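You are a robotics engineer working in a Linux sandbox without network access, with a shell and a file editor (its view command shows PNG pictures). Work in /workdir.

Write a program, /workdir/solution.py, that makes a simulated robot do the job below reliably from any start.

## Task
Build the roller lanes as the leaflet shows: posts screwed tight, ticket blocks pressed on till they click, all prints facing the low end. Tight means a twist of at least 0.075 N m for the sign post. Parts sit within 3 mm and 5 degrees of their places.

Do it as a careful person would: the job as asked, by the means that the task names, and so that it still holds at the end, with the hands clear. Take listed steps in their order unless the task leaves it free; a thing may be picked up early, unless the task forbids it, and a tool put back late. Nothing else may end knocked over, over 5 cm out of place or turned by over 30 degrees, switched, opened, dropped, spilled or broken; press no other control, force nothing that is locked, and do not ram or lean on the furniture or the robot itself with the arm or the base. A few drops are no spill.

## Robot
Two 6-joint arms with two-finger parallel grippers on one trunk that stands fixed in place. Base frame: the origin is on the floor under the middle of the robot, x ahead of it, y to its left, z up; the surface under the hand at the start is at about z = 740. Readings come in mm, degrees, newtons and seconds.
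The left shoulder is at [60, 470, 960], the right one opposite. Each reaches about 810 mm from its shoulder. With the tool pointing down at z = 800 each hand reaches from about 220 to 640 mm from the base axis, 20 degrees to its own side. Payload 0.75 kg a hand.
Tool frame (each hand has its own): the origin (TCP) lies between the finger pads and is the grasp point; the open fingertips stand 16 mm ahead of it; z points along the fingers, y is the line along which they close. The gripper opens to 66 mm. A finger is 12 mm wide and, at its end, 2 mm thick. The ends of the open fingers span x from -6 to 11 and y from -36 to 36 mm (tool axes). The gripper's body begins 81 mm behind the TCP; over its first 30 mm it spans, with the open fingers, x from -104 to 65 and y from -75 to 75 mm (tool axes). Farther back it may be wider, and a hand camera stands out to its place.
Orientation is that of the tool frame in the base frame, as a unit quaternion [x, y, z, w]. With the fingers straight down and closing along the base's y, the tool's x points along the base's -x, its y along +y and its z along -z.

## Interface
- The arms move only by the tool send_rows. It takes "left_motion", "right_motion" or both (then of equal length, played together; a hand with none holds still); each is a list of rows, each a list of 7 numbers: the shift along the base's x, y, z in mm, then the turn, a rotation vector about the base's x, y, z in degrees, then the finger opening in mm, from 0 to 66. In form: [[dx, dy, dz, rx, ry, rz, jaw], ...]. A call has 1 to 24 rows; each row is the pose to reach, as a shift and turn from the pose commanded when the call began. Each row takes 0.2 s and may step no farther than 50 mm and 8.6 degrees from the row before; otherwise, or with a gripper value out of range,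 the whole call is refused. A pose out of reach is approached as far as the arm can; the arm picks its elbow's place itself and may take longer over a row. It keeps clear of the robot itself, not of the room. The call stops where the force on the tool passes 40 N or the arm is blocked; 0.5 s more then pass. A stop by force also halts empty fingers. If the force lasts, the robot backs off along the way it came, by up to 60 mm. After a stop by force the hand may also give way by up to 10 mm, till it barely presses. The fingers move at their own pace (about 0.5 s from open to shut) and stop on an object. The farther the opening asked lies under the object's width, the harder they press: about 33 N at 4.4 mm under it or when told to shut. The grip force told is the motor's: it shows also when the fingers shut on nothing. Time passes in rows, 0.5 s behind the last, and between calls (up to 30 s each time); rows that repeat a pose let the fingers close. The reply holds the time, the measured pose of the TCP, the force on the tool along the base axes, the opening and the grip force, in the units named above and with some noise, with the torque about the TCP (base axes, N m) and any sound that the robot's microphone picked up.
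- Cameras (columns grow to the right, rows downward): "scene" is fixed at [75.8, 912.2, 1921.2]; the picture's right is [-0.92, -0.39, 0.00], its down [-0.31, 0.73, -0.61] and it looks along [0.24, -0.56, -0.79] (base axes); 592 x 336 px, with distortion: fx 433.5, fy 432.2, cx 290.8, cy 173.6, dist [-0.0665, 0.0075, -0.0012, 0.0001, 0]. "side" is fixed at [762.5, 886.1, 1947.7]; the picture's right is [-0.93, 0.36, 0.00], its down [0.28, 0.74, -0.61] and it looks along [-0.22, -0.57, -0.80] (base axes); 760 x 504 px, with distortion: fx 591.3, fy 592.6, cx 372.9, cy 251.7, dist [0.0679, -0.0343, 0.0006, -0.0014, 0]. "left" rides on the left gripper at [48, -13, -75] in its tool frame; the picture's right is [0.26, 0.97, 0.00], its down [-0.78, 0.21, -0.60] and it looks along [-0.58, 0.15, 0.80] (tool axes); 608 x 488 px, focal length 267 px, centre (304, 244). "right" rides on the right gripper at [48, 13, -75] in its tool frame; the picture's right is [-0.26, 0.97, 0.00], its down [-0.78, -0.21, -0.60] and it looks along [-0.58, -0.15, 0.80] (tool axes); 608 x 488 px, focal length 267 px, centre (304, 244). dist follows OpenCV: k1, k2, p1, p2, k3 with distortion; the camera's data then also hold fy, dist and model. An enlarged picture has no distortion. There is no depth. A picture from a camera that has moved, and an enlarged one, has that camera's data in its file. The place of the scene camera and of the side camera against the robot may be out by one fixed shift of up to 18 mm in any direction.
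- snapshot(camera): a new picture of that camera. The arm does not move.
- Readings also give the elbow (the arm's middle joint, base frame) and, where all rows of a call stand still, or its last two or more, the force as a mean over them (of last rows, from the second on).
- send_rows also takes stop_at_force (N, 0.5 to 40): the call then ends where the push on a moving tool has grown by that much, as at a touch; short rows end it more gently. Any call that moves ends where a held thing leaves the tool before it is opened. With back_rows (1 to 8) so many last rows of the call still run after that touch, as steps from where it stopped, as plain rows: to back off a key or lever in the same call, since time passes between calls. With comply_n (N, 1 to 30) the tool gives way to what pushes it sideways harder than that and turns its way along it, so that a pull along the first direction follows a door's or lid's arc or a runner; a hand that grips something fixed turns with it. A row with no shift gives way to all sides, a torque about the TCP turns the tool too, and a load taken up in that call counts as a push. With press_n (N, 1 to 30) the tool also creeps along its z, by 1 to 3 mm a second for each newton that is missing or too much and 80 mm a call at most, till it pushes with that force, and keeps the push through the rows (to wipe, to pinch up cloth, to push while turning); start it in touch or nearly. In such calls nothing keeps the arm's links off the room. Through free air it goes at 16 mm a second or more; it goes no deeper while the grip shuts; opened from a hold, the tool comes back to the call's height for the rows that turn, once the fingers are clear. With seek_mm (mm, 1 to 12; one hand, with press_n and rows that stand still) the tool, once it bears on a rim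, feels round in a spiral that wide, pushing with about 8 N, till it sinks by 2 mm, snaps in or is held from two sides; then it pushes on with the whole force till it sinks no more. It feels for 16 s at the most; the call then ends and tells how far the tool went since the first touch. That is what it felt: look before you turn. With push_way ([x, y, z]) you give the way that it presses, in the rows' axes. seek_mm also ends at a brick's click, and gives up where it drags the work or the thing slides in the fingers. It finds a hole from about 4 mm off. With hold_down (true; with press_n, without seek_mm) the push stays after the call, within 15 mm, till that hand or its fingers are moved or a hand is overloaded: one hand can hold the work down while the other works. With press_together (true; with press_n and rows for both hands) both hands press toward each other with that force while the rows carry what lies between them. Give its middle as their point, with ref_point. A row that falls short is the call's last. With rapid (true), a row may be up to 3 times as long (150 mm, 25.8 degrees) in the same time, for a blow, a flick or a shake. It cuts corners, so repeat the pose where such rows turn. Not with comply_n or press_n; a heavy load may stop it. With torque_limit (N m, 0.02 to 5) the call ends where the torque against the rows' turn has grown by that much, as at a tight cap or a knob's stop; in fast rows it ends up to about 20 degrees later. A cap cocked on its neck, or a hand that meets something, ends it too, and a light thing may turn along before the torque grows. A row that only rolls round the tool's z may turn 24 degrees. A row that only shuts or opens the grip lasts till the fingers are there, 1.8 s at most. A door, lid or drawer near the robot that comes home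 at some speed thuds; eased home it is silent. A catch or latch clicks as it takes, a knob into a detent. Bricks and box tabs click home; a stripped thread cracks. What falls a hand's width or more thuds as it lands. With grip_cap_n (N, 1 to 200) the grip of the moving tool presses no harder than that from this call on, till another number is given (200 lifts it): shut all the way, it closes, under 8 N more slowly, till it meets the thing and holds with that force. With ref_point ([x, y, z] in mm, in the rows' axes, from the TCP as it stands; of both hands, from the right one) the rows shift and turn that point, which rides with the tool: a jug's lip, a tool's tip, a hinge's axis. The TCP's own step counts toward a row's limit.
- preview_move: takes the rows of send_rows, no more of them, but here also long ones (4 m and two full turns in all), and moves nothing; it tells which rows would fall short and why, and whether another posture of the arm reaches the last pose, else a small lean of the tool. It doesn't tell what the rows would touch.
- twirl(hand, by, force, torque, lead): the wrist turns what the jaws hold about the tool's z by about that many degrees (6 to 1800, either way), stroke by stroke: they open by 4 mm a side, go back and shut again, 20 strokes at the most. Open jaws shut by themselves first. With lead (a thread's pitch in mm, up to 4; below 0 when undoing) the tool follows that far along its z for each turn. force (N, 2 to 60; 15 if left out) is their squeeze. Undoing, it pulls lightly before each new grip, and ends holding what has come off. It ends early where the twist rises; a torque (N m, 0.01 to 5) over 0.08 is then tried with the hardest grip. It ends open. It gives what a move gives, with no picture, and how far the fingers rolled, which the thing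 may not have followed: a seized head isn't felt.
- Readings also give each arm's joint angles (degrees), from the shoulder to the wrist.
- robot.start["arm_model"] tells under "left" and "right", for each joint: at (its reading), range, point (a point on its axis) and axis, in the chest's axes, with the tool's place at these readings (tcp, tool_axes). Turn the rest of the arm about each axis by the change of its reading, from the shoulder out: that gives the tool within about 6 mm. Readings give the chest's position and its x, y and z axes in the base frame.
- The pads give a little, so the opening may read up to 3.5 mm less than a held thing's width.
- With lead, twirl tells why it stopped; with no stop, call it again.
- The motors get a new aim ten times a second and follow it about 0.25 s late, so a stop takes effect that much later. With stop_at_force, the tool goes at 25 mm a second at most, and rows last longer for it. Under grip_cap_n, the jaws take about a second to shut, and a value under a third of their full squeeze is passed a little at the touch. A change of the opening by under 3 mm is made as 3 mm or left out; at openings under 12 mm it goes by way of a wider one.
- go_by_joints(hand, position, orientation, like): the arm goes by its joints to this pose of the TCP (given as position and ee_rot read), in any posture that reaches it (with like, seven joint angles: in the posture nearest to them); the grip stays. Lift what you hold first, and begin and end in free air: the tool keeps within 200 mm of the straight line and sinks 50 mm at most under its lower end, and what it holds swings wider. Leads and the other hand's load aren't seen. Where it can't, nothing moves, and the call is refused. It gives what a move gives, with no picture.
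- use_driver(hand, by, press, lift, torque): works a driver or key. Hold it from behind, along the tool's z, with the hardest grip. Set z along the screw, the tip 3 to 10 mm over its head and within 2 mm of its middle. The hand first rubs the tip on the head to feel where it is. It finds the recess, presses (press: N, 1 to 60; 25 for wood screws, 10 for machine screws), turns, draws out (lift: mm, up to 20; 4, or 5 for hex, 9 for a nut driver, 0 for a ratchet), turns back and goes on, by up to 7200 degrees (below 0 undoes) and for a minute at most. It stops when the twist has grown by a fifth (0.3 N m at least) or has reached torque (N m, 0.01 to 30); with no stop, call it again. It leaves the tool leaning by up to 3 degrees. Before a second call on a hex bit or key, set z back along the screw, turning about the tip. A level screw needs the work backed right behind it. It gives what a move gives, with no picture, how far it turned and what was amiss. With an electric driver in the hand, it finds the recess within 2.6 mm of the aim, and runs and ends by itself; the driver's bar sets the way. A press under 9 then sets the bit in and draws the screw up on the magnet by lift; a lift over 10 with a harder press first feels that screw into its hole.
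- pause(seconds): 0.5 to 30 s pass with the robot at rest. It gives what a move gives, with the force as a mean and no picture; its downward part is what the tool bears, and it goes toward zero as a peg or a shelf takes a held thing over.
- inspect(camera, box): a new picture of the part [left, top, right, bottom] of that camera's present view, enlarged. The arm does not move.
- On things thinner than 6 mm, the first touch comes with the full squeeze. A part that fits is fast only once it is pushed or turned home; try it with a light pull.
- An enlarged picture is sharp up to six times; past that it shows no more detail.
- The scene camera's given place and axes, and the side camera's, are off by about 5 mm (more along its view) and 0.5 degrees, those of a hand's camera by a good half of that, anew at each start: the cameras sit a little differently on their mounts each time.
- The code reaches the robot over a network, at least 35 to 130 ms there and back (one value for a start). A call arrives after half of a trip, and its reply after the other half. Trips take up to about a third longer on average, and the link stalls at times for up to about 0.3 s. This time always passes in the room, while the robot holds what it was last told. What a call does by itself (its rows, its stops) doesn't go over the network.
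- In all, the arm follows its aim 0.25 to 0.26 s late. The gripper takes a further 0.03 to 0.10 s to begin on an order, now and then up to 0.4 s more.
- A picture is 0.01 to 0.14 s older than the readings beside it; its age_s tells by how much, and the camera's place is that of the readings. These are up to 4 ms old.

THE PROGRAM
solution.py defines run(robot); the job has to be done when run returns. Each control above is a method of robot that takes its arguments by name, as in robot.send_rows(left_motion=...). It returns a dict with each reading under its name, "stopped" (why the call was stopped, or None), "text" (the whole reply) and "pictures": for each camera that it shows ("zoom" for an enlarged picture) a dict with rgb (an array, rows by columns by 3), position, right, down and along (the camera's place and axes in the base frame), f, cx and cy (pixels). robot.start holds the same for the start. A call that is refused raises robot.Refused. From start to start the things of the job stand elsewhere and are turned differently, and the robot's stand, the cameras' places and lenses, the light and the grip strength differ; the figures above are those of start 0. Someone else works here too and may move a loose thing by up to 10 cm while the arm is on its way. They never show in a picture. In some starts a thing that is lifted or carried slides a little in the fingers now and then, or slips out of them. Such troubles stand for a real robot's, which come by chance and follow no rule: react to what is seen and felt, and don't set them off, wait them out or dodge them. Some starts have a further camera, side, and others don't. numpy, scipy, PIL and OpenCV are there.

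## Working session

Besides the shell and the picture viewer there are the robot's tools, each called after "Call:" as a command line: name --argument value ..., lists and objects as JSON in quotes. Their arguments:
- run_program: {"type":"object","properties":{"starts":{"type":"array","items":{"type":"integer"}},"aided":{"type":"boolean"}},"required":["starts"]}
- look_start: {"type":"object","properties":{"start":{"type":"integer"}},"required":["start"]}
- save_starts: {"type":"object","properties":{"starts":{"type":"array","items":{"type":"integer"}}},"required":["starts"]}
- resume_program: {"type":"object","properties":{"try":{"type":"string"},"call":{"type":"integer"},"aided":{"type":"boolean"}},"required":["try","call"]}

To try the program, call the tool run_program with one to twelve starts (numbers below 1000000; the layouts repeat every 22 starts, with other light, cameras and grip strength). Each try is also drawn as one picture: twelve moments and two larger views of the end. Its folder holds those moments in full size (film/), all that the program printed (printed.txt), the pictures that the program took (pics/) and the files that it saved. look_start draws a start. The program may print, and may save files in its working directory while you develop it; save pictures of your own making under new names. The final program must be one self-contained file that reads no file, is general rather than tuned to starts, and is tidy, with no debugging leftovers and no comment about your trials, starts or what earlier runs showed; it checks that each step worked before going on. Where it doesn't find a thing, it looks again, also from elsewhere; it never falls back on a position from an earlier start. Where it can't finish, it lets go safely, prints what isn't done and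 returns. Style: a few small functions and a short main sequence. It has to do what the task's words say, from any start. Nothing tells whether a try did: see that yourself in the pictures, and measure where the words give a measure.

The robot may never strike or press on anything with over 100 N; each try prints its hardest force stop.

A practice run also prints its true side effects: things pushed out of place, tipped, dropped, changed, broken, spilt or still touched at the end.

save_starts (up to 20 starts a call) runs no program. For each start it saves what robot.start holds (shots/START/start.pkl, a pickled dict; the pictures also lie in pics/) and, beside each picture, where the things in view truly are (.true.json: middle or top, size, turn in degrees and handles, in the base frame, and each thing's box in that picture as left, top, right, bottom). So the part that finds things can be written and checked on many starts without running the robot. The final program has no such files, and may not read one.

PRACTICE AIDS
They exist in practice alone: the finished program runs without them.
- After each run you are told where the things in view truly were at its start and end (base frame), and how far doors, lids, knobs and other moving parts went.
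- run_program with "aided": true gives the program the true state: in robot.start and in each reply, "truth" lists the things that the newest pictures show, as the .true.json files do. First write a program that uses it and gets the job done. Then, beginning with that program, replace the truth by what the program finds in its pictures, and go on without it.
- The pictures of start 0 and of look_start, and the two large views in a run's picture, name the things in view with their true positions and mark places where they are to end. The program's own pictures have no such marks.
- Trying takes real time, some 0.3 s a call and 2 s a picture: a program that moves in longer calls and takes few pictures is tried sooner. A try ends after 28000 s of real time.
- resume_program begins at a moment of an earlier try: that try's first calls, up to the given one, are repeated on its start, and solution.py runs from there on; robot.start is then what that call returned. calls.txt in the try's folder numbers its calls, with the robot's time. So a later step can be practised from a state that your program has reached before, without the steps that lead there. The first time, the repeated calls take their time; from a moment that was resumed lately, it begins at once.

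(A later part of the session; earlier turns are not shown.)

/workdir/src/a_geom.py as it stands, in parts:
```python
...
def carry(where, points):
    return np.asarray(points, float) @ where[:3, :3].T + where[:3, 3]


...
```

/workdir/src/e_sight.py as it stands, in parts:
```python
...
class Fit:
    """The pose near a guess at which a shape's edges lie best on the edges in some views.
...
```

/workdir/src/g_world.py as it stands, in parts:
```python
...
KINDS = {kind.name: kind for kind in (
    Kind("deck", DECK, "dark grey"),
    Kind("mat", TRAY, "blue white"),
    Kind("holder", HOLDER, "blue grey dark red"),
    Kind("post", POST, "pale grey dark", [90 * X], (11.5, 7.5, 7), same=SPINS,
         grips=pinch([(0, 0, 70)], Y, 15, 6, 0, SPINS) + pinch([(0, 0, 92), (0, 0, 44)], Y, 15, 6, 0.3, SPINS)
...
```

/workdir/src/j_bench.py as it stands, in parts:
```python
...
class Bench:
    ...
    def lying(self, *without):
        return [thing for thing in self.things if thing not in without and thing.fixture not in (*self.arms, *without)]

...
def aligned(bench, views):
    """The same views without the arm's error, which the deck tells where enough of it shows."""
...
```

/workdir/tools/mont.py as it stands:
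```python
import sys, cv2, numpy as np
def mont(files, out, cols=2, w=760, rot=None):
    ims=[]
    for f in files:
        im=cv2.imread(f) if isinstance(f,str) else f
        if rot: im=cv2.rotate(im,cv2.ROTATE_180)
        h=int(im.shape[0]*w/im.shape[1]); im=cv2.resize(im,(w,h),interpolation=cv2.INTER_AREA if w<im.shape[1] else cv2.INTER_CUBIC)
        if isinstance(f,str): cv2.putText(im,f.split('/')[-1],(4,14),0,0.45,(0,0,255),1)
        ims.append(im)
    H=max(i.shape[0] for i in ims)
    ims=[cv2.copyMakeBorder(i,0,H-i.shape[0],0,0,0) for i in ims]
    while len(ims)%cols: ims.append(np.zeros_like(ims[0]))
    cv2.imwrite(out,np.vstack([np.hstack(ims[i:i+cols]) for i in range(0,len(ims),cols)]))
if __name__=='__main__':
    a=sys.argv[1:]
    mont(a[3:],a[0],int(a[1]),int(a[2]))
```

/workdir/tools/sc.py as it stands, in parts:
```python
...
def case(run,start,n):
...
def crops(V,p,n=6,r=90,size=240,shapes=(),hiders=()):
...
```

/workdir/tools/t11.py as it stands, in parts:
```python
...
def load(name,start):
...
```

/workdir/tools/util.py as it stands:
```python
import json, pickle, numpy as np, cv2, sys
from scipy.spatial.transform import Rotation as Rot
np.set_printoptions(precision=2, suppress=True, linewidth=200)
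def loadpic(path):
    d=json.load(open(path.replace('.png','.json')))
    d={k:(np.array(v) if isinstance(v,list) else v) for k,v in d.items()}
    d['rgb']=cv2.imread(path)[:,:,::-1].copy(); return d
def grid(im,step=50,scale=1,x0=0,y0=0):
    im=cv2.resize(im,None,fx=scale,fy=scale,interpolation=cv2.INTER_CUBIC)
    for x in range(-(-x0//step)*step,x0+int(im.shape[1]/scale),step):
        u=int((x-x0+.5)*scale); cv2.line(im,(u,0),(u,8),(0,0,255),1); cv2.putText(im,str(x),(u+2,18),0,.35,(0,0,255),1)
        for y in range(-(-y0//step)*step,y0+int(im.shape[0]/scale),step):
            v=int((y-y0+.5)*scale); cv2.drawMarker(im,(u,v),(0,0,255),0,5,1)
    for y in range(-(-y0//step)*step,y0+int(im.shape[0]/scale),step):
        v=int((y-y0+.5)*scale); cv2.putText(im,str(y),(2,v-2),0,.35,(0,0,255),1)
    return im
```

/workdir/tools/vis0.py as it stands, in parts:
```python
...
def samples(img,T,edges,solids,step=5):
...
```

```bash
cd /workdir; cat src/d_arm.py src/l_fasten.py; cat dev/common.py dev/chaos2.py; cat tools/sc.py tools/tt.sh tools/ed.py
```

```text
# ---------------------------------------------------------------- arms

ELBOW, FOREARM, HAND = np.array([59.55, 0.0, 300.0]), 300.0, 199.7
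FRICTION = np.array([0.18, 1.1, 0.45, 0.15, 0.22, 0.2])
SOFTNESS = np.array([0.38, 0.38, 0.15, 0.9, 0.3, 0.9])
JOINT_PACE = np.array([8, 2.5, 4, 15, 15, 15])
LOWEST, HIGHEST = np.array([-60, -60, 14, -115, 14, -172]), np.array([140, 71.5, 170, 115, 123, 172])
REACH = 603.0
KNUCKLES = np.array([(-100, 0, -100, 1), (60, 0, -90, 1), (0, 70, -95, 1), (0, -70, -95, 1), (0, 0, -200, 1)])
TRUNK, TRUNK_GAP = np.array([-14, 116, 715]), 247


def spin(axis, degrees):
    c, s = np.cos(np.radians(degrees)), np.sin(np.radians(degrees))
    return np.array([[c, 0, s], [0, 1, 0], [-s, 0, c]] if axis == "y" else [[c, -s, 0], [s, c, 0], [0, 0, 1]])


class Arm:
    """One arm: its kinematics, its calibration and moves that allow for sag and friction."""

    def __init__(self, robot, side):
        self.robot, self.side = robot, side
        self.sign = 1 if side == "left" else -1
        self.shoulder = np.array([60.0, 470.0 * self.sign, 960.0])
        self.home = pointing((330, 470 * self.sign, 1060), 0)
        self.offsets, self.mount_error, self.mounts, self.mishaps = np.zeros(6), np.zeros(6), [], []
        self.band, self.slack = FRICTION.copy(), np.array([0, -0.6, 0, 0, 0, 0.0])
        self.take(robot.start)
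        self.aim = self.read + self.sag(self.read) + self.band * self.slack
        self.jaw, self.wood, self.snapped = 66.0, None, False

    def chain(self, q):
        """The tool's pose, the joints' axes and points on them."""
        base = spin("z", -self.sign * q[0])
        elbow = self.shoulder + base @ spin("y", q[1]) @ ELBOW
        fore = base @ spin("y", q[1] + q[2])
        wrist = elbow + FOREARM * fore[:, 2]
        hand = fore @ spin("z", -self.sign * q[3]) @ spin("y", q[4])
        tool = pose(wrist + HAND * hand[:, 2], hand @ spin("z", -self.sign * q[5]))
        axes = [-self.sign * UP, base[:, 1], base[:, 1], -self.sign * fore[:, 2], hand[:, 1], -self.sign * hand[:, 2]]
        return tool, np.array(axes), np.array([self.shoulder, self.shoulder, elbow, wrist, wrist, wrist])

    def forward(self, q):
        return self.chain(q)[0]

    def jacobian(self, q):
        tool, axes, points = self.chain(q)
        return np.vstack([np.radians(np.cross(axes, tool[:3, 3] - points).T), axes.T])

    def stretch(self, tool):
        return length(tool[..., :3, 3] - HAND * tool[..., :3, 2] - self.shoulder)

    def joints(self, tool):
        x, y, z = (tool[..., :3, 3] - HAND * tool[..., :3, 2] - self.shoulder).T
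        upper, kink = length(ELBOW), np.arctan2(ELBOW[0], ELBOW[2])
        bend = np.arccos(np.clip((x * x + y * y + z * z - upper ** 2 - FOREARM ** 2) / (2 * upper * FOREARM), -1, 1))
        lift = np.arctan2(np.hypot(x, y), z) - np.arctan2(FOREARM * np.sin(bend), upper + FOREARM * np.cos(bend))
        bearing = np.arctan2(y, x)
        rest = Rotation.from_euler("YZ", -np.stack([lift + bend, bearing], -1)).as_matrix() @ tool[..., :3, :3]
        twist, roll = np.arctan2(rest[..., 1, 2], rest[..., 0, 2]), np.arctan2(rest[..., 2, 1], -rest[..., 2, 0])
        tilt, way = np.arccos(np.clip(rest[..., 2, 2], -1, 1)), -self.sign
        return np.degrees(np.stack([way * bearing, lift - kink, bend + kink, way * twist, tilt, way * roll], -1))

    def spare(self, tool):
        """How far a pose lies inside the arm's range and off the trunk, in mm or in degrees of a joint."""
        q, stretch = self.joints(tool) - self.offsets, self.stretch(tool)
        gap = length((abs(KNUCKLES @ np.swapaxes(tool, -1, -2))[..., :3] - TRUNK).clip(0)).min(-1) - TRUNK_GAP
        return np.min([np.minimum(q - LOWEST, HIGHEST - q).min(-1), REACH - stretch, stretch - 200, gap], 0)

    def sag(self, q):
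        _, _, points = self.chain(q)
        elbow, wrist = length(points[2:4, :2] - self.shoulder[:2])
        return np.array([0, -0.0028 * wrist - 0.0002 * elbow, -0.001 * (wrist - elbow), 0, 0, 0])

    def take(self, reply):
        self.reply, self.width = reply, reply[self.side + "_width"]
        self.force = np.array(reply[self.side + "_force"])
        q = np.delete(reply[self.side + "_joint angles"], 2)
        told = pose(reply[self.side + "_position"], Rotation.from_quat(reply[self.side + "_ee_rot"]).as_matrix())
        model, weight = self.forward(q), np.repeat([10.0, 14.0], 3)
        miss = np.r_[told[:3, 3] - model[:3, 3], turn_of(told @ inverse(model))]
        jac = self.jacobian(q) * weight[:, None]
        self.read = q + np.linalg.solve(jac.T @ jac + np.eye(6) / 0.04 ** 2, jac.T @ (miss * weight))

    @property
    def tool(self):
        return self.forward(self.read + self.offsets)

    place = tool

    @property
    def lens(self):
        """The camera's pose in the tool frame."""
        told = np.mean(self.mounts[:12], axis=0)
        return stepped(pose(told[:3], told[3:]), self.mount_error)

    def rows(self, aims):
        """Takes as many joint aims off a list as one call can play, and gives their rows."""
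        start = last = self.forward(self.aim)
        rows = []
        while aims and len(rows) < 22:
            self.aim = aims.pop(0)
            goal = self.forward(self.aim)
            parts = int(max(length(goal[:3, 3] - last[:3, 3]) / 48, length(turn_of(goal @ inverse(last))) / 8.3)) + 1
            for row in (between(last, goal, (k + 1) / parts) for k in range(parts)):
                rows.append(np.r_[row[:3, 3] - start[:3, 3], turn_of(row @ inverse(start)), self.jaw].tolist())
            last = goal
        return rows

    def heed(self, reply):
        self.take(reply)
        self.snapped |= "snap" in reply["text"]
        if reply["stopped"]:
            self.slack = np.zeros(6)
            self.aim = self.read + self.sag(self.read)
            raise Trouble("the %s arm was stopped: %s" % (self.side, reply["stopped"]))

    def send(self, aims):
        aims = list(aims)
        while aims:
            self.heed(self.robot.send_rows(**{self.side + "_motion": self.rows(aims)}))

    def effort(self, q, force, point):
        """How far the joints' aims must lead for the hand to push with a force at a point of the tool."""
        tool, axes, points = self.chain(q)
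        return SOFTNESS * (np.cross(axes, carry(tool, point) - points) @ force) / 1000

    def aims(self, path, push=None, point=(0, 0, 0)):
        """The aims that lead the arm along true joint angles, pushing with a force if one is given."""
        last, aims = self.read, []
        for q in path:
            q = q - self.offsets
            self.slack = np.clip(self.slack + (q - last) / 0.06, -1, 1)
            aims.append(q + self.sag(q) + self.band * self.slack + (0 if push is None else self.effort(q, push, point)))
            last = q
        return aims

    def follow(self, path, push=None, point=(0, 0, 0)):
        """Follows true joint angles; in free air the end reading corrects the account of the aim."""
        before = self.read
        self.send(self.aims(path, push, point))
        if push is None:
            loose = np.clip((self.aim - self.read - self.sag(self.read)) / self.band, -1, 1)
            self.slack = np.where((abs(self.read - before) > 0.12) & (abs(self.slack) > 0.99), self.slack, loose)
            self.aim = self.read + self.sag(self.read) + self.band * self.slack

    def line(self, goal, pace=25.0, push=None, point=(0, 0, 0)):
        start = self.tool
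        rows = max(length(goal[:3, 3] - start[:3, 3]) / pace, length(turn_of(goal @ inverse(start))) / 6,
                   *abs(self.joints(goal) - self.joints(start)) / JOINT_PACE)
        self.follow([self.joints(between(start, goal, s)) for s in eased(rows)], push, point)

    def swing(self, *goals, pace=35.0):
        """Goes through some poses, straight in its joints."""
        start, path = self.read + self.offsets, []
        for end in map(self.joints, goals):
            marks = [self.forward(q) for q in np.linspace(start, end, 6)]
            rows = sum(max(length(b[:3, 3] - a[:3, 3]) / pace, length(turn_of(b @ inverse(a))) / 7.5)
                       for a, b in zip(marks, marks[1:]))
            path += [start + s * (end - start) for s in eased(max(rows, *abs(end - start) / JOINT_PACE))]
            start = end
        self.follow(path)

    def miss(self, goal, point=(0, 0, 0)):
        return carry(goal, point) - carry(self.tool, point)

    def approach(self, goal, point=(0, 0, 0), within=0.5, tries=8, way=-UP):
        """Comes to a pose one way with all joints' play taken up, anew till a point of the tool is in line."""
        q = self.joints(goal)
        run = q - self.joints(shifted(goal, -9 * way))
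        ways = np.where(run < 0, -1, 1)
        run = ways * np.maximum(abs(run), [0.5, 0.5, 0.8, 1, 1, 1])
        aim = q - self.offsets + self.sag(q)
        for n in range(tries):
            self.send([aim - share * run + self.band * ways * (1 if share < 1 else -1)
                       for share in (1, 1, 0.7, 0.4, 0.15, 0)])
            self.slack = 1.0 * ways
            miss = self.miss(goal, point)
            if length(np.cross(miss, way)) < within * (1 + n / 10) and abs(miss @ way) < 1.5:
                break
            aim = aim + (q - self.offsets - self.read) / (n + 1.5)

    def advance(self, start, goal, pace):
        """Goes on from one pose to the next with the lead that the aim has now."""
        path = np.array([between(start, goal, s) for s in eased(length((goal - start)[:3, 3]) / pace)])
        self.send(self.aim + self.joints(path) - self.joints(start))

    def press(self, force, point=(0, 0, 0)):
        """Pushes with about this force from where the hand stands."""
        lead = self.effort(self.read, force, point)
        aim = self.read + self.sag(self.read) + lead + self.band * np.clip(lead / 0.2, -1, 1)
        self.send(np.linspace(self.aim, aim, 5)[1:])

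    def relax(self):
        self.slack = np.zeros(6)
        self.send(np.linspace(self.aim, self.read + self.sag(self.read), 3)[1:])

    def grip(self, jaw):
        if jaw != self.jaw:
            self.jaw = float(np.clip(jaw, 0, 66))
            self.send([self.aim] * (1 if jaw else 2))


def eased(rows):
    """Shares of a move, with a soft start and end."""
    if rows <= 0.3:
        return [1.0]
    count = int(np.ceil(rows)) + 2
    speed = np.minimum(np.minimum(np.arange(1, count + 1) / 2, np.arange(count, 0, -1) / 3), 1)
    return np.cumsum(speed) / speed.sum()




# ---------------------------------------------------------------- fastening

def hover(bench, arm, tool, by):
    """Goes over a pose near the deck and gives how the deck is shifted as seen from there."""
    deck = bench.one("deck")
    before = deck.place
    bench.park(bench.other(arm))
    arm.grip(66)
    bench.go(arm, raised(arm, backed(tool, 15), by))
    return sight_fixture(bench, snap(arm), deck) @ inverse(before)


def press_home(bench, block):
    """Presses a ticket block on with the finger tips."""
    relief = bench.relief()
    for arm, tool, tip in pokes(bench.arms, carry(block.place, 32 * Z)):
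        if relief.admits(shifted(tool, 3 * UP), 0):
            break
    else:
        raise Trouble("no hand can press on the %s" % block.kind.name)
    tool, arm.snapped = hover(bench, arm, tool, 40) @ tool, False
    arm.grip(0)
    perched = lower(arm, tool, tip, 7) > 4
    press_till_click(arm, tool, tip, 30)
    arm.relax()
    withdraw(arm)
    block.fast = arm.snapped
    if perched and not block.fast:
        take_off(bench, block, shifted(block.place, 4 * UP))
    if not block.fast:
        bench.forget(block)


def strokes(arm, post, relief):
    """The runs of tool poses in which an arm can turn a post clockwise, with their costs."""
    for tilt in range(-50, 51, 10):
        tools = post.place @ spins(-Z, 8) @ pose((0, 0, 72), (180, 0, 0)) @ pose(by=tilt * Y) @ pose((-2.5, 0, -6))
        rolls, costs = arm.joints(tools)[:, 5], strain(arm, tools)
        smooth = abs(rolls - np.roll(rolls, 1)) < 30
        good = smooth & [cost < 3 and relief.admits(tool, 30) for cost, tool in zip(costs, tools)]
        for first in range(len(tools)):
            run = (first + np.arange(np.cumprod(np.roll(good, -first))[:22].sum())) % len(tools)
            if len(run) > 4:
                yield costs[run].mean() + 20 / len(run), arm, tools[run]


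def screw(bench, post):
    """Turns a post down its stud, stroke by stroke, till the twist says that it is tight."""
    relief = bench.relief(post)
    options = [stroke for arm in bench.arms for stroke in strokes(arm, post, relief)]
    if not options:
        raise Trouble("no hand can turn the post")
    _, arm, stroke = min(options, key=lambda option: option[0])
    say("stroke", arm.side, len(stroke), angle(stroke[0, :3, 2], -UP))
    count, twists, lead = len(stroke), [], np.zeros(6)
    stroke = hover(bench, arm, stroke[count // 2], 55) @ stroke
    path, strokes_per_turn = arm.joints(stroke), 45 / (count - 1)
    arm.grip(34)
    arm.line(stroke[count // 2], pace=10)
    arm.follow(path[count // 2:])
    back, forth = np.reshape(arm.aims([*path[::-1], *path] * 2)[2 * count:], (2, count, 6))
    push = [arm.effort(q, -2 * UP, (0, 0, 0)) for q in path]
    for _ in range(round(9 * strokes_per_turn)):
        arm.send(back + lead)
        lead += 0.6 * (path[0] - arm.offsets - arm.read)
        start = arm.miss(stroke[0]) #dev
        if length(arm.miss(stroke[0]) * [1, 1, 0.4]) > 2:
            say("  empty", start)
            arm.send(forth + lead)
            continue
        arm.grip(0)
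        arm.send(forth + lead + push)
        if not 11 < arm.width < 17 or length(arm.miss(stroke[-1])) > 9:
            raise Trouble("the fingers are not true on the post")
        twists.append(arm.reply[arm.side + "_torque"][2])
        state(arm, "  stroke %d %s %s" % (8 * len(twists) * (count - 1), start, arm.miss(stroke[-1])))
        arm.grip(34)
        turns = len(twists) / strokes_per_turn
        if turns > 7 or turns > 3.6 and np.median(twists[-3:]) > np.median(twists[:round(2 * strokes_per_turn)]) + 0.07:
            post.fast = True
            break
    withdraw(arm)
    check_seat(bench, arm, post)


FASTENINGS = {"post": screw, "yellow block": press_home, "orange block": press_home}


# ---------------------------------------------------------------- moving the deck

DECK_GYRATION = 110


def working_poses(bench):
    """For each open seat the tool poses, in the deck's frame, that can fill it when its turn comes, and their costs."""
    deck = bench.one("deck")
    built = [deck]
    for kind, seat, there in bench.seats(deck):
        if not there:
            relief = Relief(built, TABLE)
            ks = [k for k, tool in enumerate(deck.place @ seat @ kind.grips)
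                  if tool[2, 2] < -0.4 and relief.admits(tool, kind.opening(k, 7)) and kind.fits(k)]
            yield seat @ kind.grips[ks], kind.costs[ks], kind.entry + 15
< truncated lines 318-349 >
...es a peg of the deck or the part on it, if possible with the jaws closing along the pull; gives the arm."""
    deck = bench.one("deck")
    relief = Relief([thing for thing in bench.lying() if thing is not (part or deck)], bench.ground)
    if part:
        ks = [k for k in np.flatnonzero(part.kind.costs == 0) if part.kind.fits(k)]
        tools, width = part.place @ part.kind.grips[ks], part.kind.widths[0]
    else:
        foot, width = carry(deck.place, peg), 8
        tools = np.array([tiptoe(foot + turn(toward * UP) @ (-2, 0, 2), toward + flip, lean, toward)[0]
                          for toward in range(0, 360, 15) for flip in (0, 180) for lean in (15, 25, 35, 45)])
    costs = [strain(arm, tools, 40) + strain(arm, pose(by) @ tools) + 2 * abs(tools[:, 1, 1]) for arm in bench.arms]
    for side, n in cheapest(np.array(costs), 2 * DEAR):
        if all(relief.admits(tool, width + 16) for tool in (tools[n], backed(tools[n], 50))):
            arm = bench.arms[side]
            close_on(arm, hover(bench, arm, backed(tools[n], 35), 20) @ tools[n], width + 16, width, "deck")
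            return arm
    raise Trouble("no hand can take hold of the deck")


def dragged(deck, peg, by):
    """Where the deck comes to lie when a peg is drawn along the table: it trails like a cart."""
    for _ in range(4):
        lever = deck[:3, :3] @ peg
        swing = np.degrees(np.cross(lever, by / 4) / (DECK_GYRATION ** 2 + lever @ lever))
        deck = shifted(about(carry(deck, peg), swing) @ deck, by / 4)
    return deck


def astray(deck, goal):
    return length(carry(deck - goal, DECK.solids[0])).mean()


def pull_deck(bench, goal):
    """Draws the deck a hand's width toward a pose, by the near peg that suits this best."""
    deck, pull = bench.one("deck"), np.zeros(3)
    stage = between(deck.place, goal, 1 / np.ceil(astray(deck.place, goal) / 45))
    pegs = [(seat[:3, 3], part) for kind, seat, part in bench.seats(deck)
            if kind.name in FASTENINGS and (not part or part.fast)]
    pegs = sorted(pegs, key=lambda peg: carry(deck.place, peg[0])[0])[:2]
    (peg, part), by = min(itertools.product(pegs, lattice((48, 48, 0), (25, 25, 1))),
                          key=lambda way: astray(dragged(deck.place, way[0][0], way[1]), stage))
    if length(by) < 8:
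        return
    arm = take_hold(bench, peg, part, by)
    start = arm.tool
    for share in (0.25, 0.5, 0.75, 1, 1, 1, 1, 1):
        tool = shifted(start, share * by)
        if length(arm.miss(tool)[:2]) > 3:
            arm.line(tool, 5, pull)
            pull += 0.4 * arm.miss(tool) * [1, 1, 0]
            state(arm, "  pull %s %s" % (arm.miss(tool), pull))
    arm.relax()
    deck.local = dragged(deck.place, peg, -arm.miss(start) * [1, 1, 0])
    arm.grip(arm.width + 17)
    arm.line(backed(arm.tool, 50), pace=10)
    arm.grip(66)
    arm.line(raised(arm, arm.tool, 70))
    sight_fixture(bench, snap(arm), deck)
    say("  pulled", peg, by, step_of(deck.place), astray(deck.place, goal))


def hemmed_in(bench, thing):
    """Whether a loose part would be hard to take once the unit stands."""
    deck = bench.one("deck")
    unit_parts = [Thing(kind, seat, deck) for kind, seat, _ in bench.seats(deck) if kind.name != "header"]
    relief = Relief(unit_parts + [other for other in bench.things if not other.kind.entry], bench.ground)
    takes = [Takes(arm, thing, relief, True) for arm in bench.arms]
    return not any(take.grip(n, k) for take in takes for n, k in cheapest(take.costs, 2.5))


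def make_room(bench, needed):
    """Clears away stray parts that aren't needed next, and brings the deck and the loose parts within easy reach."""
    for thing in bench.loose():
        if thing.stray and thing.kind is not needed:
            move_aside(bench, thing)
    if any(thing.stray for thing in bench.things):
        return
    deck, goal = bench.one("deck"), best_spot(bench)
    way = grown(sweep(deck.place, goal) * (1 - grown(sweep(deck.place, deck.place), 4)), 24)
    for thing in bench.loose():
        if (way * (heights([thing]) > TABLE)).any():
            move_aside(bench, thing, avoid=way)
    for _ in range(5):
        if astray(deck.place, goal) > 14:
            pull_deck(bench, goal)
    for thing in sorted(bench.loose(), key=lambda thing: thing.middle[0]):
        if hemmed_in(bench, thing):
            move_aside(bench, thing)
import pickle, time, os, traceback
np.set_printoptions(precision=2, suppress=True, linewidth=200)
LOG=[]
out=open('out.txt','w')
CALLS=[0]; T0=time.time()
def say(*a): print(*a,file=out,flush=True)
def slim(r): return {a:b for a,b in r.items() if a not in('pictures','truth','arm_model')}
def state(A,tag=''):
    r=A.reply; say(tag,'F',A.force,'M',r[A.side+'_torque'],'w',A.width,r[A.side+'_grasp_force'],r['stopped'] or '',words(r))
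def words(r):
    return ' | '.join(l for l in r['text'].split('\n') if not l.startswith(('left_','right_','chest','truth','clock','stopped: None','right joints allow','left joints allow')))[:400]
SHOWN=[0]; LIMIT=[8]; BENCH=[None]
def show(views,things,hiders=()):
    ims=[]
    for view in views:
        im=(255*(view.rgb[:,:,::-1]/255.)**.75).astype(np.uint8)
        for shape,where in things:
            P,D=view.samples(shape,where,hiders,6)
            for u in view.pixels(carry(inverse(view.camera)@where,P)): cv2.circle(im,(int(u[0]*16),int(u[1]*16)),12,(0,0,255),-1,cv2.LINE_AA,4)
        ims.append(cv2.resize(im,(im.shape[1]*488//im.shape[0],488)))
    LOG.append(dict(kind='show',n=SHOWN[0]+1,places=[w for _,w in things]))
    SHOWN[0]+=1; cv2.imwrite('s%03d.jpg'%SHOWN[0],np.hstack(ims)); say('    [s%03d]'%SHOWN[0])
_snap=snap
def snap(A,box=None,tag=''):
    v=_snap(A,box)
    LOG.append(dict(kind='pic',side=A.side,read=A.read.copy(),width=A.width,tag=tag,n=SHOWN[0]+1,pic=dict(rgb=cv2.imencode('.jpg',v.rgb,[1,97])[1],f=v.focal,cx=v.centre[0]+.5,cy=v.centre[1]+.5,**dict(zip(('right','down','along','position'),(A.forward(A.read)@pose(A.mounts[-1][:3],A.mounts[-1][3:]))[:3].T))))); return v
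START=os.getcwd().split('start')[-1]
class Spy:
    def __init__(s,robot): s.robot=robot; s.start=robot.start; s.Refused=robot.Refused; s.last=robot.start
    def __getattr__(s,name):
        def call(**k):
            CALLS[0]+=1; r=s.last=getattr(s.robot,name)(**k); w=words(r)
            if name=='send_rows' and w: say('    <%d>'%CALLS[0],w)
            return r
        return call
NAMES={'post':'sign post','rail':'side rail','roller':'roller','stop':'front stop','header':'header sign','yellow block':'block','orange block':'block'}
def audit(B,tag):
    if 'truth' not in B.robot.start or not B.things: return
    T=B.robot.snapshot(camera='scene')['truth']; D=[t for t in T if t['name']=='lane deck']
    if not D: return say('  AUDIT no deck')
    d=B.one('deck').place; yaw=D[0]['yaw']; d2=flat(*D[0]['centre'][:2],DECK_TOP,yaw)
    say('  AUDIT deck',step_of(inverse(d)@d2),[(t['name'],carry(inverse(d2),t['centre']).round().tolist(),(t['yaw']-yaw+90)%360-90,t['tilt']) for t in T if NAMES.get(tag,'?') in t['name'] and abs(carry(inverse(d2),t['centre'])[:2]).max()<145])
def census(B):
    if 'truth' not in B.robot.start or not B.things: return
    T=B.robot.snapshot(camera='scene')['truth']; d=inverse(B.one('deck').place); odd=[]
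    for t in T:
        own=[x for x in B.things if NAMES.get(x.kind.name,'?') in t['name'] and x.kind.entry]
        if own and (m:=min(length(x.middle-t['centre']) for x in own))>14: odd.append('%s %d,%d,%d (deck %d,%d,%d) yaw %d tilt %d off %d'%(t['name'],*t['centre'],*carry(d,t['centre']),t['yaw'],t['tilt'],m))
    say('  CENSUS',len(T),odd); LOG.append(dict(kind='truth',n=SHOWN[0]+1,truth=T))
def checkpoint(B,tag=''):
    robot=B.robot
    audit(B,tag) if tag not in('stock','deck') else census(B)
    if 'clock' not in robot.last: robot.pause(seconds=0.5)
    say('== call',CALLS[0],'clock',robot.last['clock'],'real %.0f'%(time.time()-T0),tag); keep=[(A.reply,) for A in B.arms]
    B.robot=None
    for A in B.arms: A.robot=None; A.reply=None
    things=B.things; index=lambda f:None if f is None else f.side if isinstance(f,Arm) else things.index(f)
    d=dict(calls=CALLS[0],arms=[dict(A.__dict__) for A in B.arms],bench={k:v for k,v in B.__dict__.items() if k not in('arms','things')},things=[(t.kind.name,index(t.fixture),{k:v for k,v in t.__dict__.items() if k not in('kind','shape','fixture')}) for t in things])
    pickle.dump(d,open('/workdir/tmp/ck/%s_%.2f.pkl'%(START,robot.last['clock']),'wb')); pickle.dump(d,open('ck%04d.pkl'%CALLS[0],'wb'))
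    B.robot=robot
    for A,(r,) in zip(B.arms,keep): A.robot=robot; A.reply=r
def save(B,name):
    things=B.things; index=lambda f:None if f is None else f.side if isinstance(f,Arm) else things.index(f)
    pickle.dump(dict(calls=CALLS[0],arms=[{k:v for k,v in A.__dict__.items() if k not in('robot','reply')} for A in B.arms],bench={k:v for k,v in B.__dict__.items() if k not in('arms','things','robot')},things=[(t.kind.name,index(t.fixture),{k:v for k,v in t.__dict__.items() if k not in('kind','shape','fixture')}) for t in things]),open(name,'wb'))
_find_stray=find_stray
def find_stray(B,*a):
    save(B,'stray%03d.pkl'%(SHOWN[0]+1)); return _find_stray(B,*a)
def restore(B,d):
    for A,own in zip(B.arms,d['arms']): A.__dict__.update({k:v for k,v in own.items() if k not in('robot','reply')})
    B.__dict__.update({k:v for k,v in d['bench'].items() if k!='robot'}); B.things=[Thing(KINDS[n],None) for n,_,_ in d['things']]
    for t,(_,f,own) in zip(B.things,d['things']): t.__dict__.update(own); t.fixture=None if f is None else B.arms[f=='right'] if isinstance(f,str) else B.things[f]
    CALLS[0]=d['calls']
def setup(robot):
    B=Bench(robot); name='/workdir/tmp/ck/%s_%.2f.pkl'%(START,robot.start['clock'])
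    if robot.start['clock']>0: restore(B,pickle.load(open(name,'rb'))); return B
    look_over(B); return B
def main(robot):
    B=Bench(robot); fresh=robot.start['clock']>0
    if fresh: restore(B,pickle.load(open('/workdir/tmp/ck/%s_%.2f.pkl'%(START,robot.start['clock']),'rb')))
    total=0; BENCH[0]=B
    while B.troubles<5 and total<LIMIT[0]:
        try:
            if not fresh: look_over(B)
            fresh=False; build(B); say('DONE troubles',total); print('DONE',total); return
        except (Trouble,robot.Refused) as t:
            say('TROUBLE',t,[(f.name,f.lineno) for f in traceback.extract_tb(t.__traceback__)][1:]); B.troubles+=1; total+=1; fresh=False
            for A in B.arms: show([snap(A)],[])
            census(B); save(B,'tr%04d.pkl'%CALLS[0])
    give_up(B); say('GAVE UP'); print('GAVE UP')
_take=Arm.take
def take(self,reply):
    _take(self,reply)
    if hasattr(self,'aim'): LOG.append(dict(kind='take',side=self.side,aim=self.aim.copy(),read=self.read.copy(),r=slim(reply),call=CALLS[0]))
Arm.take=take
def run(robot):
    try: main(Spy(robot))
    except Exception: say(traceback.format_exc()); print(traceback.format_exc()[-300:])
    finally: pickle.dump(LOG,open('log.pkl','wb'))
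def peek(A,name):
    if 'truth' in A.robot.start:
        T=A.robot.snapshot(camera='scene')['truth']; say('      TRUE',[(t['centre'],t['yaw'],t['tilt']) for t in T if t['name']==name])
LIMIT[0]=18
DICE=np.random.default_rng(int(START)+1000); DROPS={}
HARD={'post':[(0,80),(-50,70),(50,70),(-130,0),(0,160)],'rail':[(48,0),(-48,-40),(48,60)],'roller':[(48,85),(-48,85),(-30,60),(70,80),(135,20),(0,160)],'stop':[(48,-85),(-48,-85),(48,110),(0,-130)],
      'yellow block':[(-48,-100),(32,168),(48,108),(-135,60)],'orange block':[(48,-100),(-32,168),(-48,108),(135,-60)],'header':[(0,110),(0,165),(0,30)]}
ODDS={'post':.4,'rail':.25,'roller':.75,'stop':.35,'yellow block':.5,'orange block':.5,'header':.5}
_insert=insert
def insert(B,thing,seat,aside):
    name=thing.kind.name; A=thing.fixture; deck=B.one('deck')
    if not B.troubles and DROPS.get(name,0)<1+(name=='roller') and DICE.uniform()<ODDS[name]:
        R=B.relief()
        for _ in range(400):
            spot=HARD[name][DICE.integers(len(HARD[name]))]; mid=carry(deck.place,np.r_[spot+DICE.normal(0,6,2),0])
            for up in range(30,150,10):
                place=deck.place@seat@flat(0,0,0,DICE.uniform(-180,180))@pose(by=DICE.normal(0,20,3)); place=shifted(place,mid+up*UP-carry(place,thing.kind.middle)); tool=place@inverse(thing.local)
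                if strain(A,tool[None])[0]<6 and R.room(carry(tool,B.bulk(A)))>12 and R.admits(tool,50,10):
                    B.go(A,tool); DROPS[name]=DROPS.get(name,0)+1; say('DROP',name,spot,up)
                    A.grip(min(A.width+14,66)); A.grip(0); raise Trouble('dropped for practice')
    return _insert(B,thing,seat,aside)
"""stray cases: state and views as find_stray had them"""
from lr import *
import re,os
G=off.__dict__
def case(run,start,n):
    f='/workdir/tmp/case_%d_%d_%d.pkl'%(run,start,n); d='/workdir/runs/%03d_start%d'%(run,start)
    if not os.path.exists(f):
        if os.path.exists(d+'/log.pkl'):
            L=[e for e in pickle.load(open(d+'/log.pkl','rb')) if e['kind']=='pic']
            P=[e for e in L if e['n']==n]; m=n
            while len([e for e in L if e['n']==m])<20: m-=1
            if m<n: P=[e for e in L if e['n']==m][-22:-10]+P
            pickle.dump(P[-22:],open(f,'wb'))
    B=Bench(FakeRobot(0)); restore(B,d+'/stray%03d.pkl'%n); A=dict(zip(('left','right'),B.arms))
    return B,[view_of(A,e) for e in pickle.load(open(f,'rb'))]
def crops(V,p,n=6,r=90,size=240,shapes=(),hiders=()):
    out=[]
    def worth(v): s=carry(inverse(v.camera),p+lattice((40,40,0),(3,3,1))); return v.shows(s).mean()**2/length(s).mean()
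    for v in sorted(V,key=worth)[::-1][:n]:
        s=carry(inverse(v.camera),p); u=v.pixels(s); h=r*v.focal/s[2]; k=size/2/h
        im=cv2.warpAffine(v.rgb[...,::-1],np.array([[k,0,size/2-k*u[0]],[0,k,size/2-k*u[1]]]),(size,size),flags=cv2.INTER_CUBIC)
        for (shape,w),col in zip(shapes,((0,0,255),(0,255,0))):
            for q in (v.pixels(carry(inverse(v.camera)@w,v.samples(shape,w,hiders)[0]))-u)*k+size/2: cv2.circle(im,tuple(map(int,q)),1,col,-1)
        out.append(im)
    return np.hstack(out)
if __name__=='__main__':
    rows=[]
    for a in sys.argv[1:]:
        x=list(map(int,a.split(':'))); B,V=case(*x[:3]); rows.append(crops(V,np.array(x[3:],float)))
    cv2.imwrite('../tmp/m.jpg',np.vstack(rows))
#!/bin/bash
r=$1; shift; for s in ${@:-$(ls -d /workdir/runs/${r}_start* | sed 's/.*start//')}; do echo "## $s"; grep "^DROP\|^TROUBLE\|  stray\|^shove\|settled\|^GAVE\|^DONE\|Error" /workdir/runs/${r}_start$s/out.txt | grep -v "for practice" | sed "s/\[('.*//; s/; the comm.*//; s/\([0-9]\{2,3\}\)\.[0-9]*/\1/g; s/  */ /g; s/TROUBLE/T/" | cut -c1-110 | tr '\n' '|'; echo; done
def full(p): return '/workdir/'+(p if '/' in p else 'src/%s.py'%p)
def sub(p,a,b):
    p=full(p); s=open(p).read(); assert s.count(a)>=1,(p,a); open(p,'w').write(s.replace(a,b,1))
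def cut(p,a,b,new=''):
    p=full(p); s=open(p).read(); i=s.index(a); j=s.index(b,i) if b else len(s); open(p,'w').write(s[:i]+new+s[j:])
```

```bash
cd /workdir/tools; cat lr.py; cat t105.py | head -30; grep -n -B12 -A3 "  stray post" ../runs/051_start34/out.txt | grep -v align | cut -c1-160 | head -70
```

```text
from off import *
import off
def load(run,start='*'):
    d=glob.glob('/workdir/runs/%03d_start%s'%(run,start))[0]; s=int(d.split('start')[-1]); B=Bench(FakeRobot(s%22 if s%22<20 else 0)); L=pickle.load(open(d+'/log.pkl','rb'))
    return d,B,L
def restore(B,d):
    d=pickle.load(open(d,'rb'))
    for A,own in zip(B.arms,d['arms']): A.__dict__.update({k:v for k,v in own.items() if k not in('robot','reply')})
    B.__dict__.update({k:v for k,v in d['bench'].items() if k!='robot'}); B.things=[Thing(KINDS[n],None) for n,_,_ in d['things']]
    for t,(_,f,own) in zip(B.things,d['things']): t.__dict__.update(own); t.fixture=None if f is None else B.arms[f=='right'] if isinstance(f,str) else B.things[f]
def views(B,L,n):
    A=dict(zip(('left','right'),B.arms)); return [view_of(A,e) for e in L if e['kind']=='pic' and e['n']==n]
def before(d,B,n):
    """restores the last checkpoint before picture n"""
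    import re
    call=None
    for l in open(d+'/out.txt'):
        if l.startswith('== call'): call=int(l.split()[2])
        if '[s%03d]'%n in l: break
    restore(B,d+'/ck%04d.pkl'%call)
_restore=restore
def restore(B,d):
    _restore(B,d)
"""overlap of stray finds with known things"""
from lr import *
import re,os
for f in sorted(glob.glob('/workdir/runs/0*/stray*.pkl')):
    d=os.path.dirname(f); run,start=re.search(r'(\d+)_start(\d+)',d).groups(); n=int(f[-7:-4])
    try:
        d,B,L=load(int(run),start); restore(B,f)
    except Exception as e: print(f,e); continue
    txt=open(d+'/out.txt').read(); m=re.search(r'  stray (\D+) (-?[\d.]+) .*\n    \[s%03d\]'%n,txt)
    if not m or float(m[2])<.55: continue
    kind=KINDS[m[1]]; place=[e for e in L if e['kind']=='show' and e['n']==n][0]['places'][0]
    inside=carry(place,(kind.shape.cloud+kind.pivot)/2)
    ov={t.kind.name:round(float((t.shape.distance(carry(inverse(t.place),inside))<0).mean()),2) for t in B.lying() if t.kind.name!='mat' and (t.shape.distance(carry(inverse(t.place),inside))<0).any()}
    T=[e for e in L if e['kind']=='truth' and e['n']>=n][:1]; name={'post':'sign post','rail':'side rail','roller':'roller','stop':'front stop','header':'header sign'}.get(kind.name,'?')
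    off=min([length(carry(place,kind.middle)-t['centre']) for e in T for t in e['truth'] if name in t['name']],default=-1)
    print(run,start,n,kind.name,m[2],carry(place,kind.middle).round(),'true off %.0f'%off,ov,flush=True)
171-    tint 0.18 0.02 0.00
172-    tint 0.29 0.10 0.00
173-    tint 0.42 0.00 0.00
174-    tint 0.51 0.31 0.00
175-  hunt post 9.33 [574.09  70.93 773.18]
176-    tint 0.69 1.00 0.00
177-  hunt post 1.41 [570.17  65.92 802.27]
178-    tint 0.52 0.29 0.00
179:  stray post 0.69 [568.76  73.22 768.28] [-0.1   0.08  0.12  0.51  0.69  0.51]
180-    [s028]
181-  CENSUS 16 []
182-== call 377 clock 713.4 real 705 stock
--
281-  locate header [1.]
282-  locate roller [0.97 1.03 1.06 0.91 1.04 1.08 1.04 1.01]
283-  locate post [0.7  0.68 0.69 0.57]
285-    tint 0.20 0.00 0.00
286-    tint 0.18 0.00 0.00
287-    tint 0.21 0.00 0.00
288-    tint 0.67 0.71 0.00
289-  hunt post 1.31 [ 548.44 -201.65  805.2 ]
290-    tint 0.75 0.85 0.18
291-  hunt post 1.40 [ 549.   -253.26  805.34]
292-    tint 0.72 0.87 0.21
293:  stray post 0.67 [880.58 754.77 752.41] [-0.1  -0.12 -0.09  0.67  0.29  0.18]
294-    [s046]
295-    tint 0.18 0.00 0.00
296-    tint 0.25 0.02 0.00
```

```bash
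cd /workdir/tools; ls ../tmp/case_* | tr '\n' ' '; echo; ls -d ../runs/*/ | sed 's/.*runs.//; s/_start.*//' | sort | uniq -c | tr '\n' ' '; df -h /workdir | tail -1; grep -H "  stray post" ../runs/0*/out.txt | sed 's/..\/runs\///; s/.out.txt://' | cut -c1-120
```

```text
../tmp/case_51_29_132.pkl ../tmp/case_51_34_28.pkl ../tmp/case_51_40_69.pkl ../tmp/case_51_42_13.pkl 
      1 002       1 003       1 004       2 005       1 006       1 007       1 008       1 009       1 010       1 011       1 012       1 013       1 014       1 015       1 016       1 017       1 018       1 019      10 020      10 021       1 022       1 023       1 024       1 025       1 026       1 027       1 028       4 029       2 030      12 031       8 032       8 033       8 036       8 037       1 038       8 039       8 040       8 041       8 042       8 043       8 044       6 045       8 046       8 047       8 048       8 049       8 051 /dev/vda        252G   22G   61G  26% /
039_start93  stray post 0.34 [752.48 694.64 749.08] [ 0.03  0.15 -0.02  0.34  0.14 -0.05]
039_start93  stray post 0.63 [ 503.42 -209.88  772.26] [-0.06  0.19 -0.04  0.59  0.63  0.6 ]
042_start90  stray post 0.43 [753.46 -70.97 746.54] [-0.13 -0.09 -0.09  0.43 -0.08 -0.1 ]
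042_start90  stray post 0.84 [ 540.34 -283.57  801.16] [-0.08  0.04 -0.09  0.39  0.72  0.84]
042_start90  stray post 0.66 [765.06 -72.65 742.88] [-0.1   0.05  0.05  0.66  0.6   0.58]
042_start90  stray post 0.72 [ 649.32 -230.19  767.05] [-0.11 -0.04 -0.13  0.42  0.72  0.43]
051_start26  stray post 0.54 [522.44  69.11 771.25] [-0.03 -0.08 -0.02  0.4   0.54  0.2 ]
051_start26  stray post 0.33 [685.08 796.32 749.21] [-0.09 -0.16 -0.    0.33 -0.4  -2.29]
051_start26  stray post 0.37 [499.52 802.28 748.06] [-0.06 -0.14  0.08  0.37 -0.33 -1.6 ]
051_start26  stray post 0.62 [521.93  69.44 769.4 ] [-0.02 -0.1   0.05  0.12  0.62 -0.95]
051_start34  stray post 0.69 [568.76  73.22 768.28] [-0.1   0.08  0.12  0.51  0.69  0.51]
051_start34  stray post 0.67 [880.58 754.77 752.41] [-0.1  -0.12 -0.09  0.67  0.29  0.18]
051_start42  stray post 0.56 [506.74 225.3  772.44] [-0.03 -0.04 -0.01  0.56 -1.09]
051_start42  stray post 0.54 [668.3  565.71 751.2 ] [-0.04 -0.1   0.01  0.54 -0.24 -1.01]
051_start42  stray post 0.57 [686.13 727.86 747.71] [-0.01 -0.07  0.26  0.57 -0.25 -0.06]
051_start42  stray post 0.66 [503.37 228.94 771.67] [-0.13 -0.07  0.09  0.61  0.66 -2.11]
051_start42  stray post 0.65 [839.95 779.42 747.8 ] [-0.1  -0.05 -0.04  0.65  0.58  0.54  0.44]
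051_start42  stray post 0.70 [499.75 226.67 772.27] [-0.01 -0.15  0.11  0.65  0.7  -2.2 ]
051_start42  stray post 0.62 [503.81 227.97 770.82] [-0.08 -0.14  0.06  0.57  0.53  0.62  0.38]
051_start55  stray post 0.32 [392.34 237.06 785.08] [-0.03 -0.06  0.11  0.24  0.32]
051_start55  stray post 0.36 [747.81 805.01 748.77] [ 0.02 -0.01  0.08  0.36]
051_start55  stray post 0.64 [534.84 -97.36 806.79] [-0.12 -0.13  0.07  0.19 -0.51  0.64]
051_start55  stray post 0.34 [529.2  -98.35 807.01] [-0.08 -0.1   0.03  0.34  0.34  0.28 -0.28]
051_start55  stray post 0.68 [720.23 580.87 781.56] [-0.08 -0.1   0.1   0.21  0.68  0.67]
051_start55  stray post 0.48 [719.62 574.29 786.06] [-0.13 -0.07  0.12  0.45  0.48  0.39  0.29]
```

```bash
cd /workdir/tools; cat off.py | head -40; for d in 039_start93 042_start90 051_start26 051_start34 051_start42 051_start55; do echo $d; ls ../runs/$d | grep -c log.pkl; grep -A1 "  stray post" ../runs/$d/out.txt | grep '\[s' | tr -d ' \n'; echo; ls ../runs/$d | grep stray | tr '\n' ' '; echo; done
```

```text
"""offline helpers: load src, fake arms"""
import sys,pickle,glob,json,time
sys.path.insert(0,'/workdir/tools')
for f in sorted(glob.glob('/workdir/src/*.py')): exec(compile(open(f).read(),f,'exec'),globals())
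from util import loadpic, grid
from mont import mont
say=show=state=checkpoint=peek=lambda *a:None
np.set_printoptions(precision=2, suppress=True, linewidth=200)
class FakeRobot:
    def __init__(s,start): s.start=pickle.load(open(f'/workdir/shots/{start}/start.pkl','rb'))
def arms_for(start):
    r=FakeRobot(start); return {s:Arm(r,s) for s in ('left','right')}
def view_of(A,e):
    if e['pic']['rgb'].ndim<3: e['pic']['rgb']=cv2.imdecode(e['pic']['rgb'],1)
    a=A[e['side']]; a.read=e['read']; a.width=e['width']; return View(a,e['pic'])
def draw(view,things,scale=2,im=None,col=(0,0,255),hiders=(),gamma=1.0):
    if im is None: im=cv2.resize((255*(view.rgb[:,:,::-1]/255.)**gamma).astype(np.uint8),None,fx=scale,fy=scale,interpolation=cv2.INTER_CUBIC)
    for shape,where in things:
        P,D=view.samples(shape,where,hiders,4/scale*1.5)
        for u in view.pixels(carry(inverse(view.camera)@where,P)): cv2.circle(im,(int((u[0]+.5)*scale*16-8),int((u[1]+.5)*scale*16-8)),10,col,-1,cv2.LINE_AA,4)
    return im
def ray(view,uv):
    c=view.camera; return c[:3,3],unit(c[:3,:3]@np.r_[(np.array(uv,float)-view.centre)/view.focal,1])
def meet(rays):
    M=[np.eye(3)-np.outer(d,d) for o,d in rays]; p=np.linalg.solve(sum(M),sum(m@o for m,(o,d) in zip(M,rays)))
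    return p,[round(float(length(m@(p-o))),2) for m,(o,d) in zip(M,rays)]
def on_plane(r,where,axis,value):
    i=inverse(where); o=carry(i,r[0]); d=i[:3,:3]@r[1]; return o+d*(value-o[axis])/d[axis]
def load_run(run):
    run=glob.glob(f'/workdir/runs/{run:03d}_*')[0] if isinstance(run,int) else run
    start=int(run.split('start')[-1]); A=arms_for(start); c=pickle.load(open(f'/workdir/tmp/cal_{start}.pkl','rb'))
    for s,a in A.items(): a.offsets,a.mount_error,a.mounts=c[s]
    L=pickle.load(open(run+'/log.pkl','rb')); V={}
    for e in L:
        if e['kind']=='pic': v=view_of(A,e); v.entry=e; V.setdefault(e['tag'],[]).append(v)
    return A,V,c['deck'],L
def rectify(view,where,axis,value,us,vs,k=6,gamma=.7,step=10):
    ax=[i for i in range(3) if i!=axis]; U,W=np.meshgrid(np.arange(us[0],us[1],1/k),np.arange(vs[1],vs[0],-1/k)); P=np.full(U.shape+(3,),float(value)); P[...,ax[0]]=U; P[...,ax[1]]=W
    im=cv2.remap((255*(view.rgb[:,:,::-1]/255.)**gamma).astype(np.uint8),view.pixels(carry(inverse(view.camera)@where,P)).astype(np.float32),None,cv2.INTER_CUBIC)
    for u in range(-400,400,step):
039_start93
0
[s027][s030]
stray027.pkl stray030.pkl 
042_start90
0
[s014][s028][s032][s035]
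stray014.pkl stray028.pkl stray032.pkl stray035.pkl 
051_start26
0
[s006][s017][s020][s023]
stray006.pkl stray017.pkl stray020.pkl stray023.pkl stray024.pkl 
051_start34
1
[s028][s046]
stray028.pkl stray046.pkl stray047.pkl 
051_start42
1
[s013][s027][s031][s035][s036][s040][s041]
stray012.pkl stray013.pkl stray026.pkl stray027.pkl stray030.pkl stray031.pkl stray034.pkl stray035.pkl stray036.pkl stray039.pkl stray040.pkl stray041.pkl 
051_start55
1
[s026][s029][s032][s033][s036][s037]
stray026.pkl stray029.pkl stray032.pkl stray033.pkl stray036.pkl stray037.pkl 
```

```bash
cd /workdir/tools; cat > t150.py <<'E'
"""post cases: fits and per-view shares"""
from sc import *
CASES=[(51,34,28),(51,42,13),(51,42,35),(51,42,40),(51,55,32),(51,55,36)]
rows=[]
for c in CASES:
    B,V=case(*c); L=pickle.load(open('/workdir/runs/%03d_start%d/log.pkl'%c[:2],'rb'))
    place=[e for e in L if e['kind']=='show' and e['n']==c[2]][0]['places'][0]; del L
    kind=KINDS['post']; V=aligned(B,V); hid=[(t.shape,t.place) for t in B.lying()]
    near=sorted(V,key=lambda v:len(v.samples(kind.shape,place,hid)[0]))[-5:]
    print(c,carry(place,kind.middle),[('%.2f'%(f:=Fit([v],kind.shape,place,(3,3,3,2,2,2),(5,3,2),hid)).share,f.count) for v in near],flush=True)
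    rows.append(crops(near,carry(place,kind.middle),5,75,300,[(kind.shape,place)],hid))
cv2.imwrite('../tmp/m.jpg',np.vstack(rows))
E
time python3 t150.py
```

```text
(51, 34, 28) [568.76  73.22 768.28] [('0.60', 21), ('0.53', 17), ('0.83', 30), ('0.49', 17), ('0.62', 23)]
(51, 42, 13) [506.74 225.3  772.44] [('0.50', 18), ('0.59', 22), ('0.41', 15), ('0.57', 23), ('0.45', 19)]
(51, 42, 35) [503.37 228.94 771.67] [('0.52', 16), ('0.66', 21), ('0.65', 22), ('0.68', 25), ('0.80', 28)]
(51, 42, 40) [499.75 226.67 772.27] [('0.59', 20), ('0.68', 23), ('0.54', 19), ('0.55', 21), ('0.50', 18)]
(51, 55, 32) [534.84 -97.36 806.79] [('0.27', 6), ('0.41', 9), ('0.44', 11), ('0.28', 8), ('0.55', 17)]
(51, 55, 36) [720.23 580.87 781.56] [('0.67', 4), ('0.40', 4), ('0.67', 12), ('0.55', 11), ('0.55', 12)]
real	0m9.572s
user	0m9.473s
sys	0m0.288s
```

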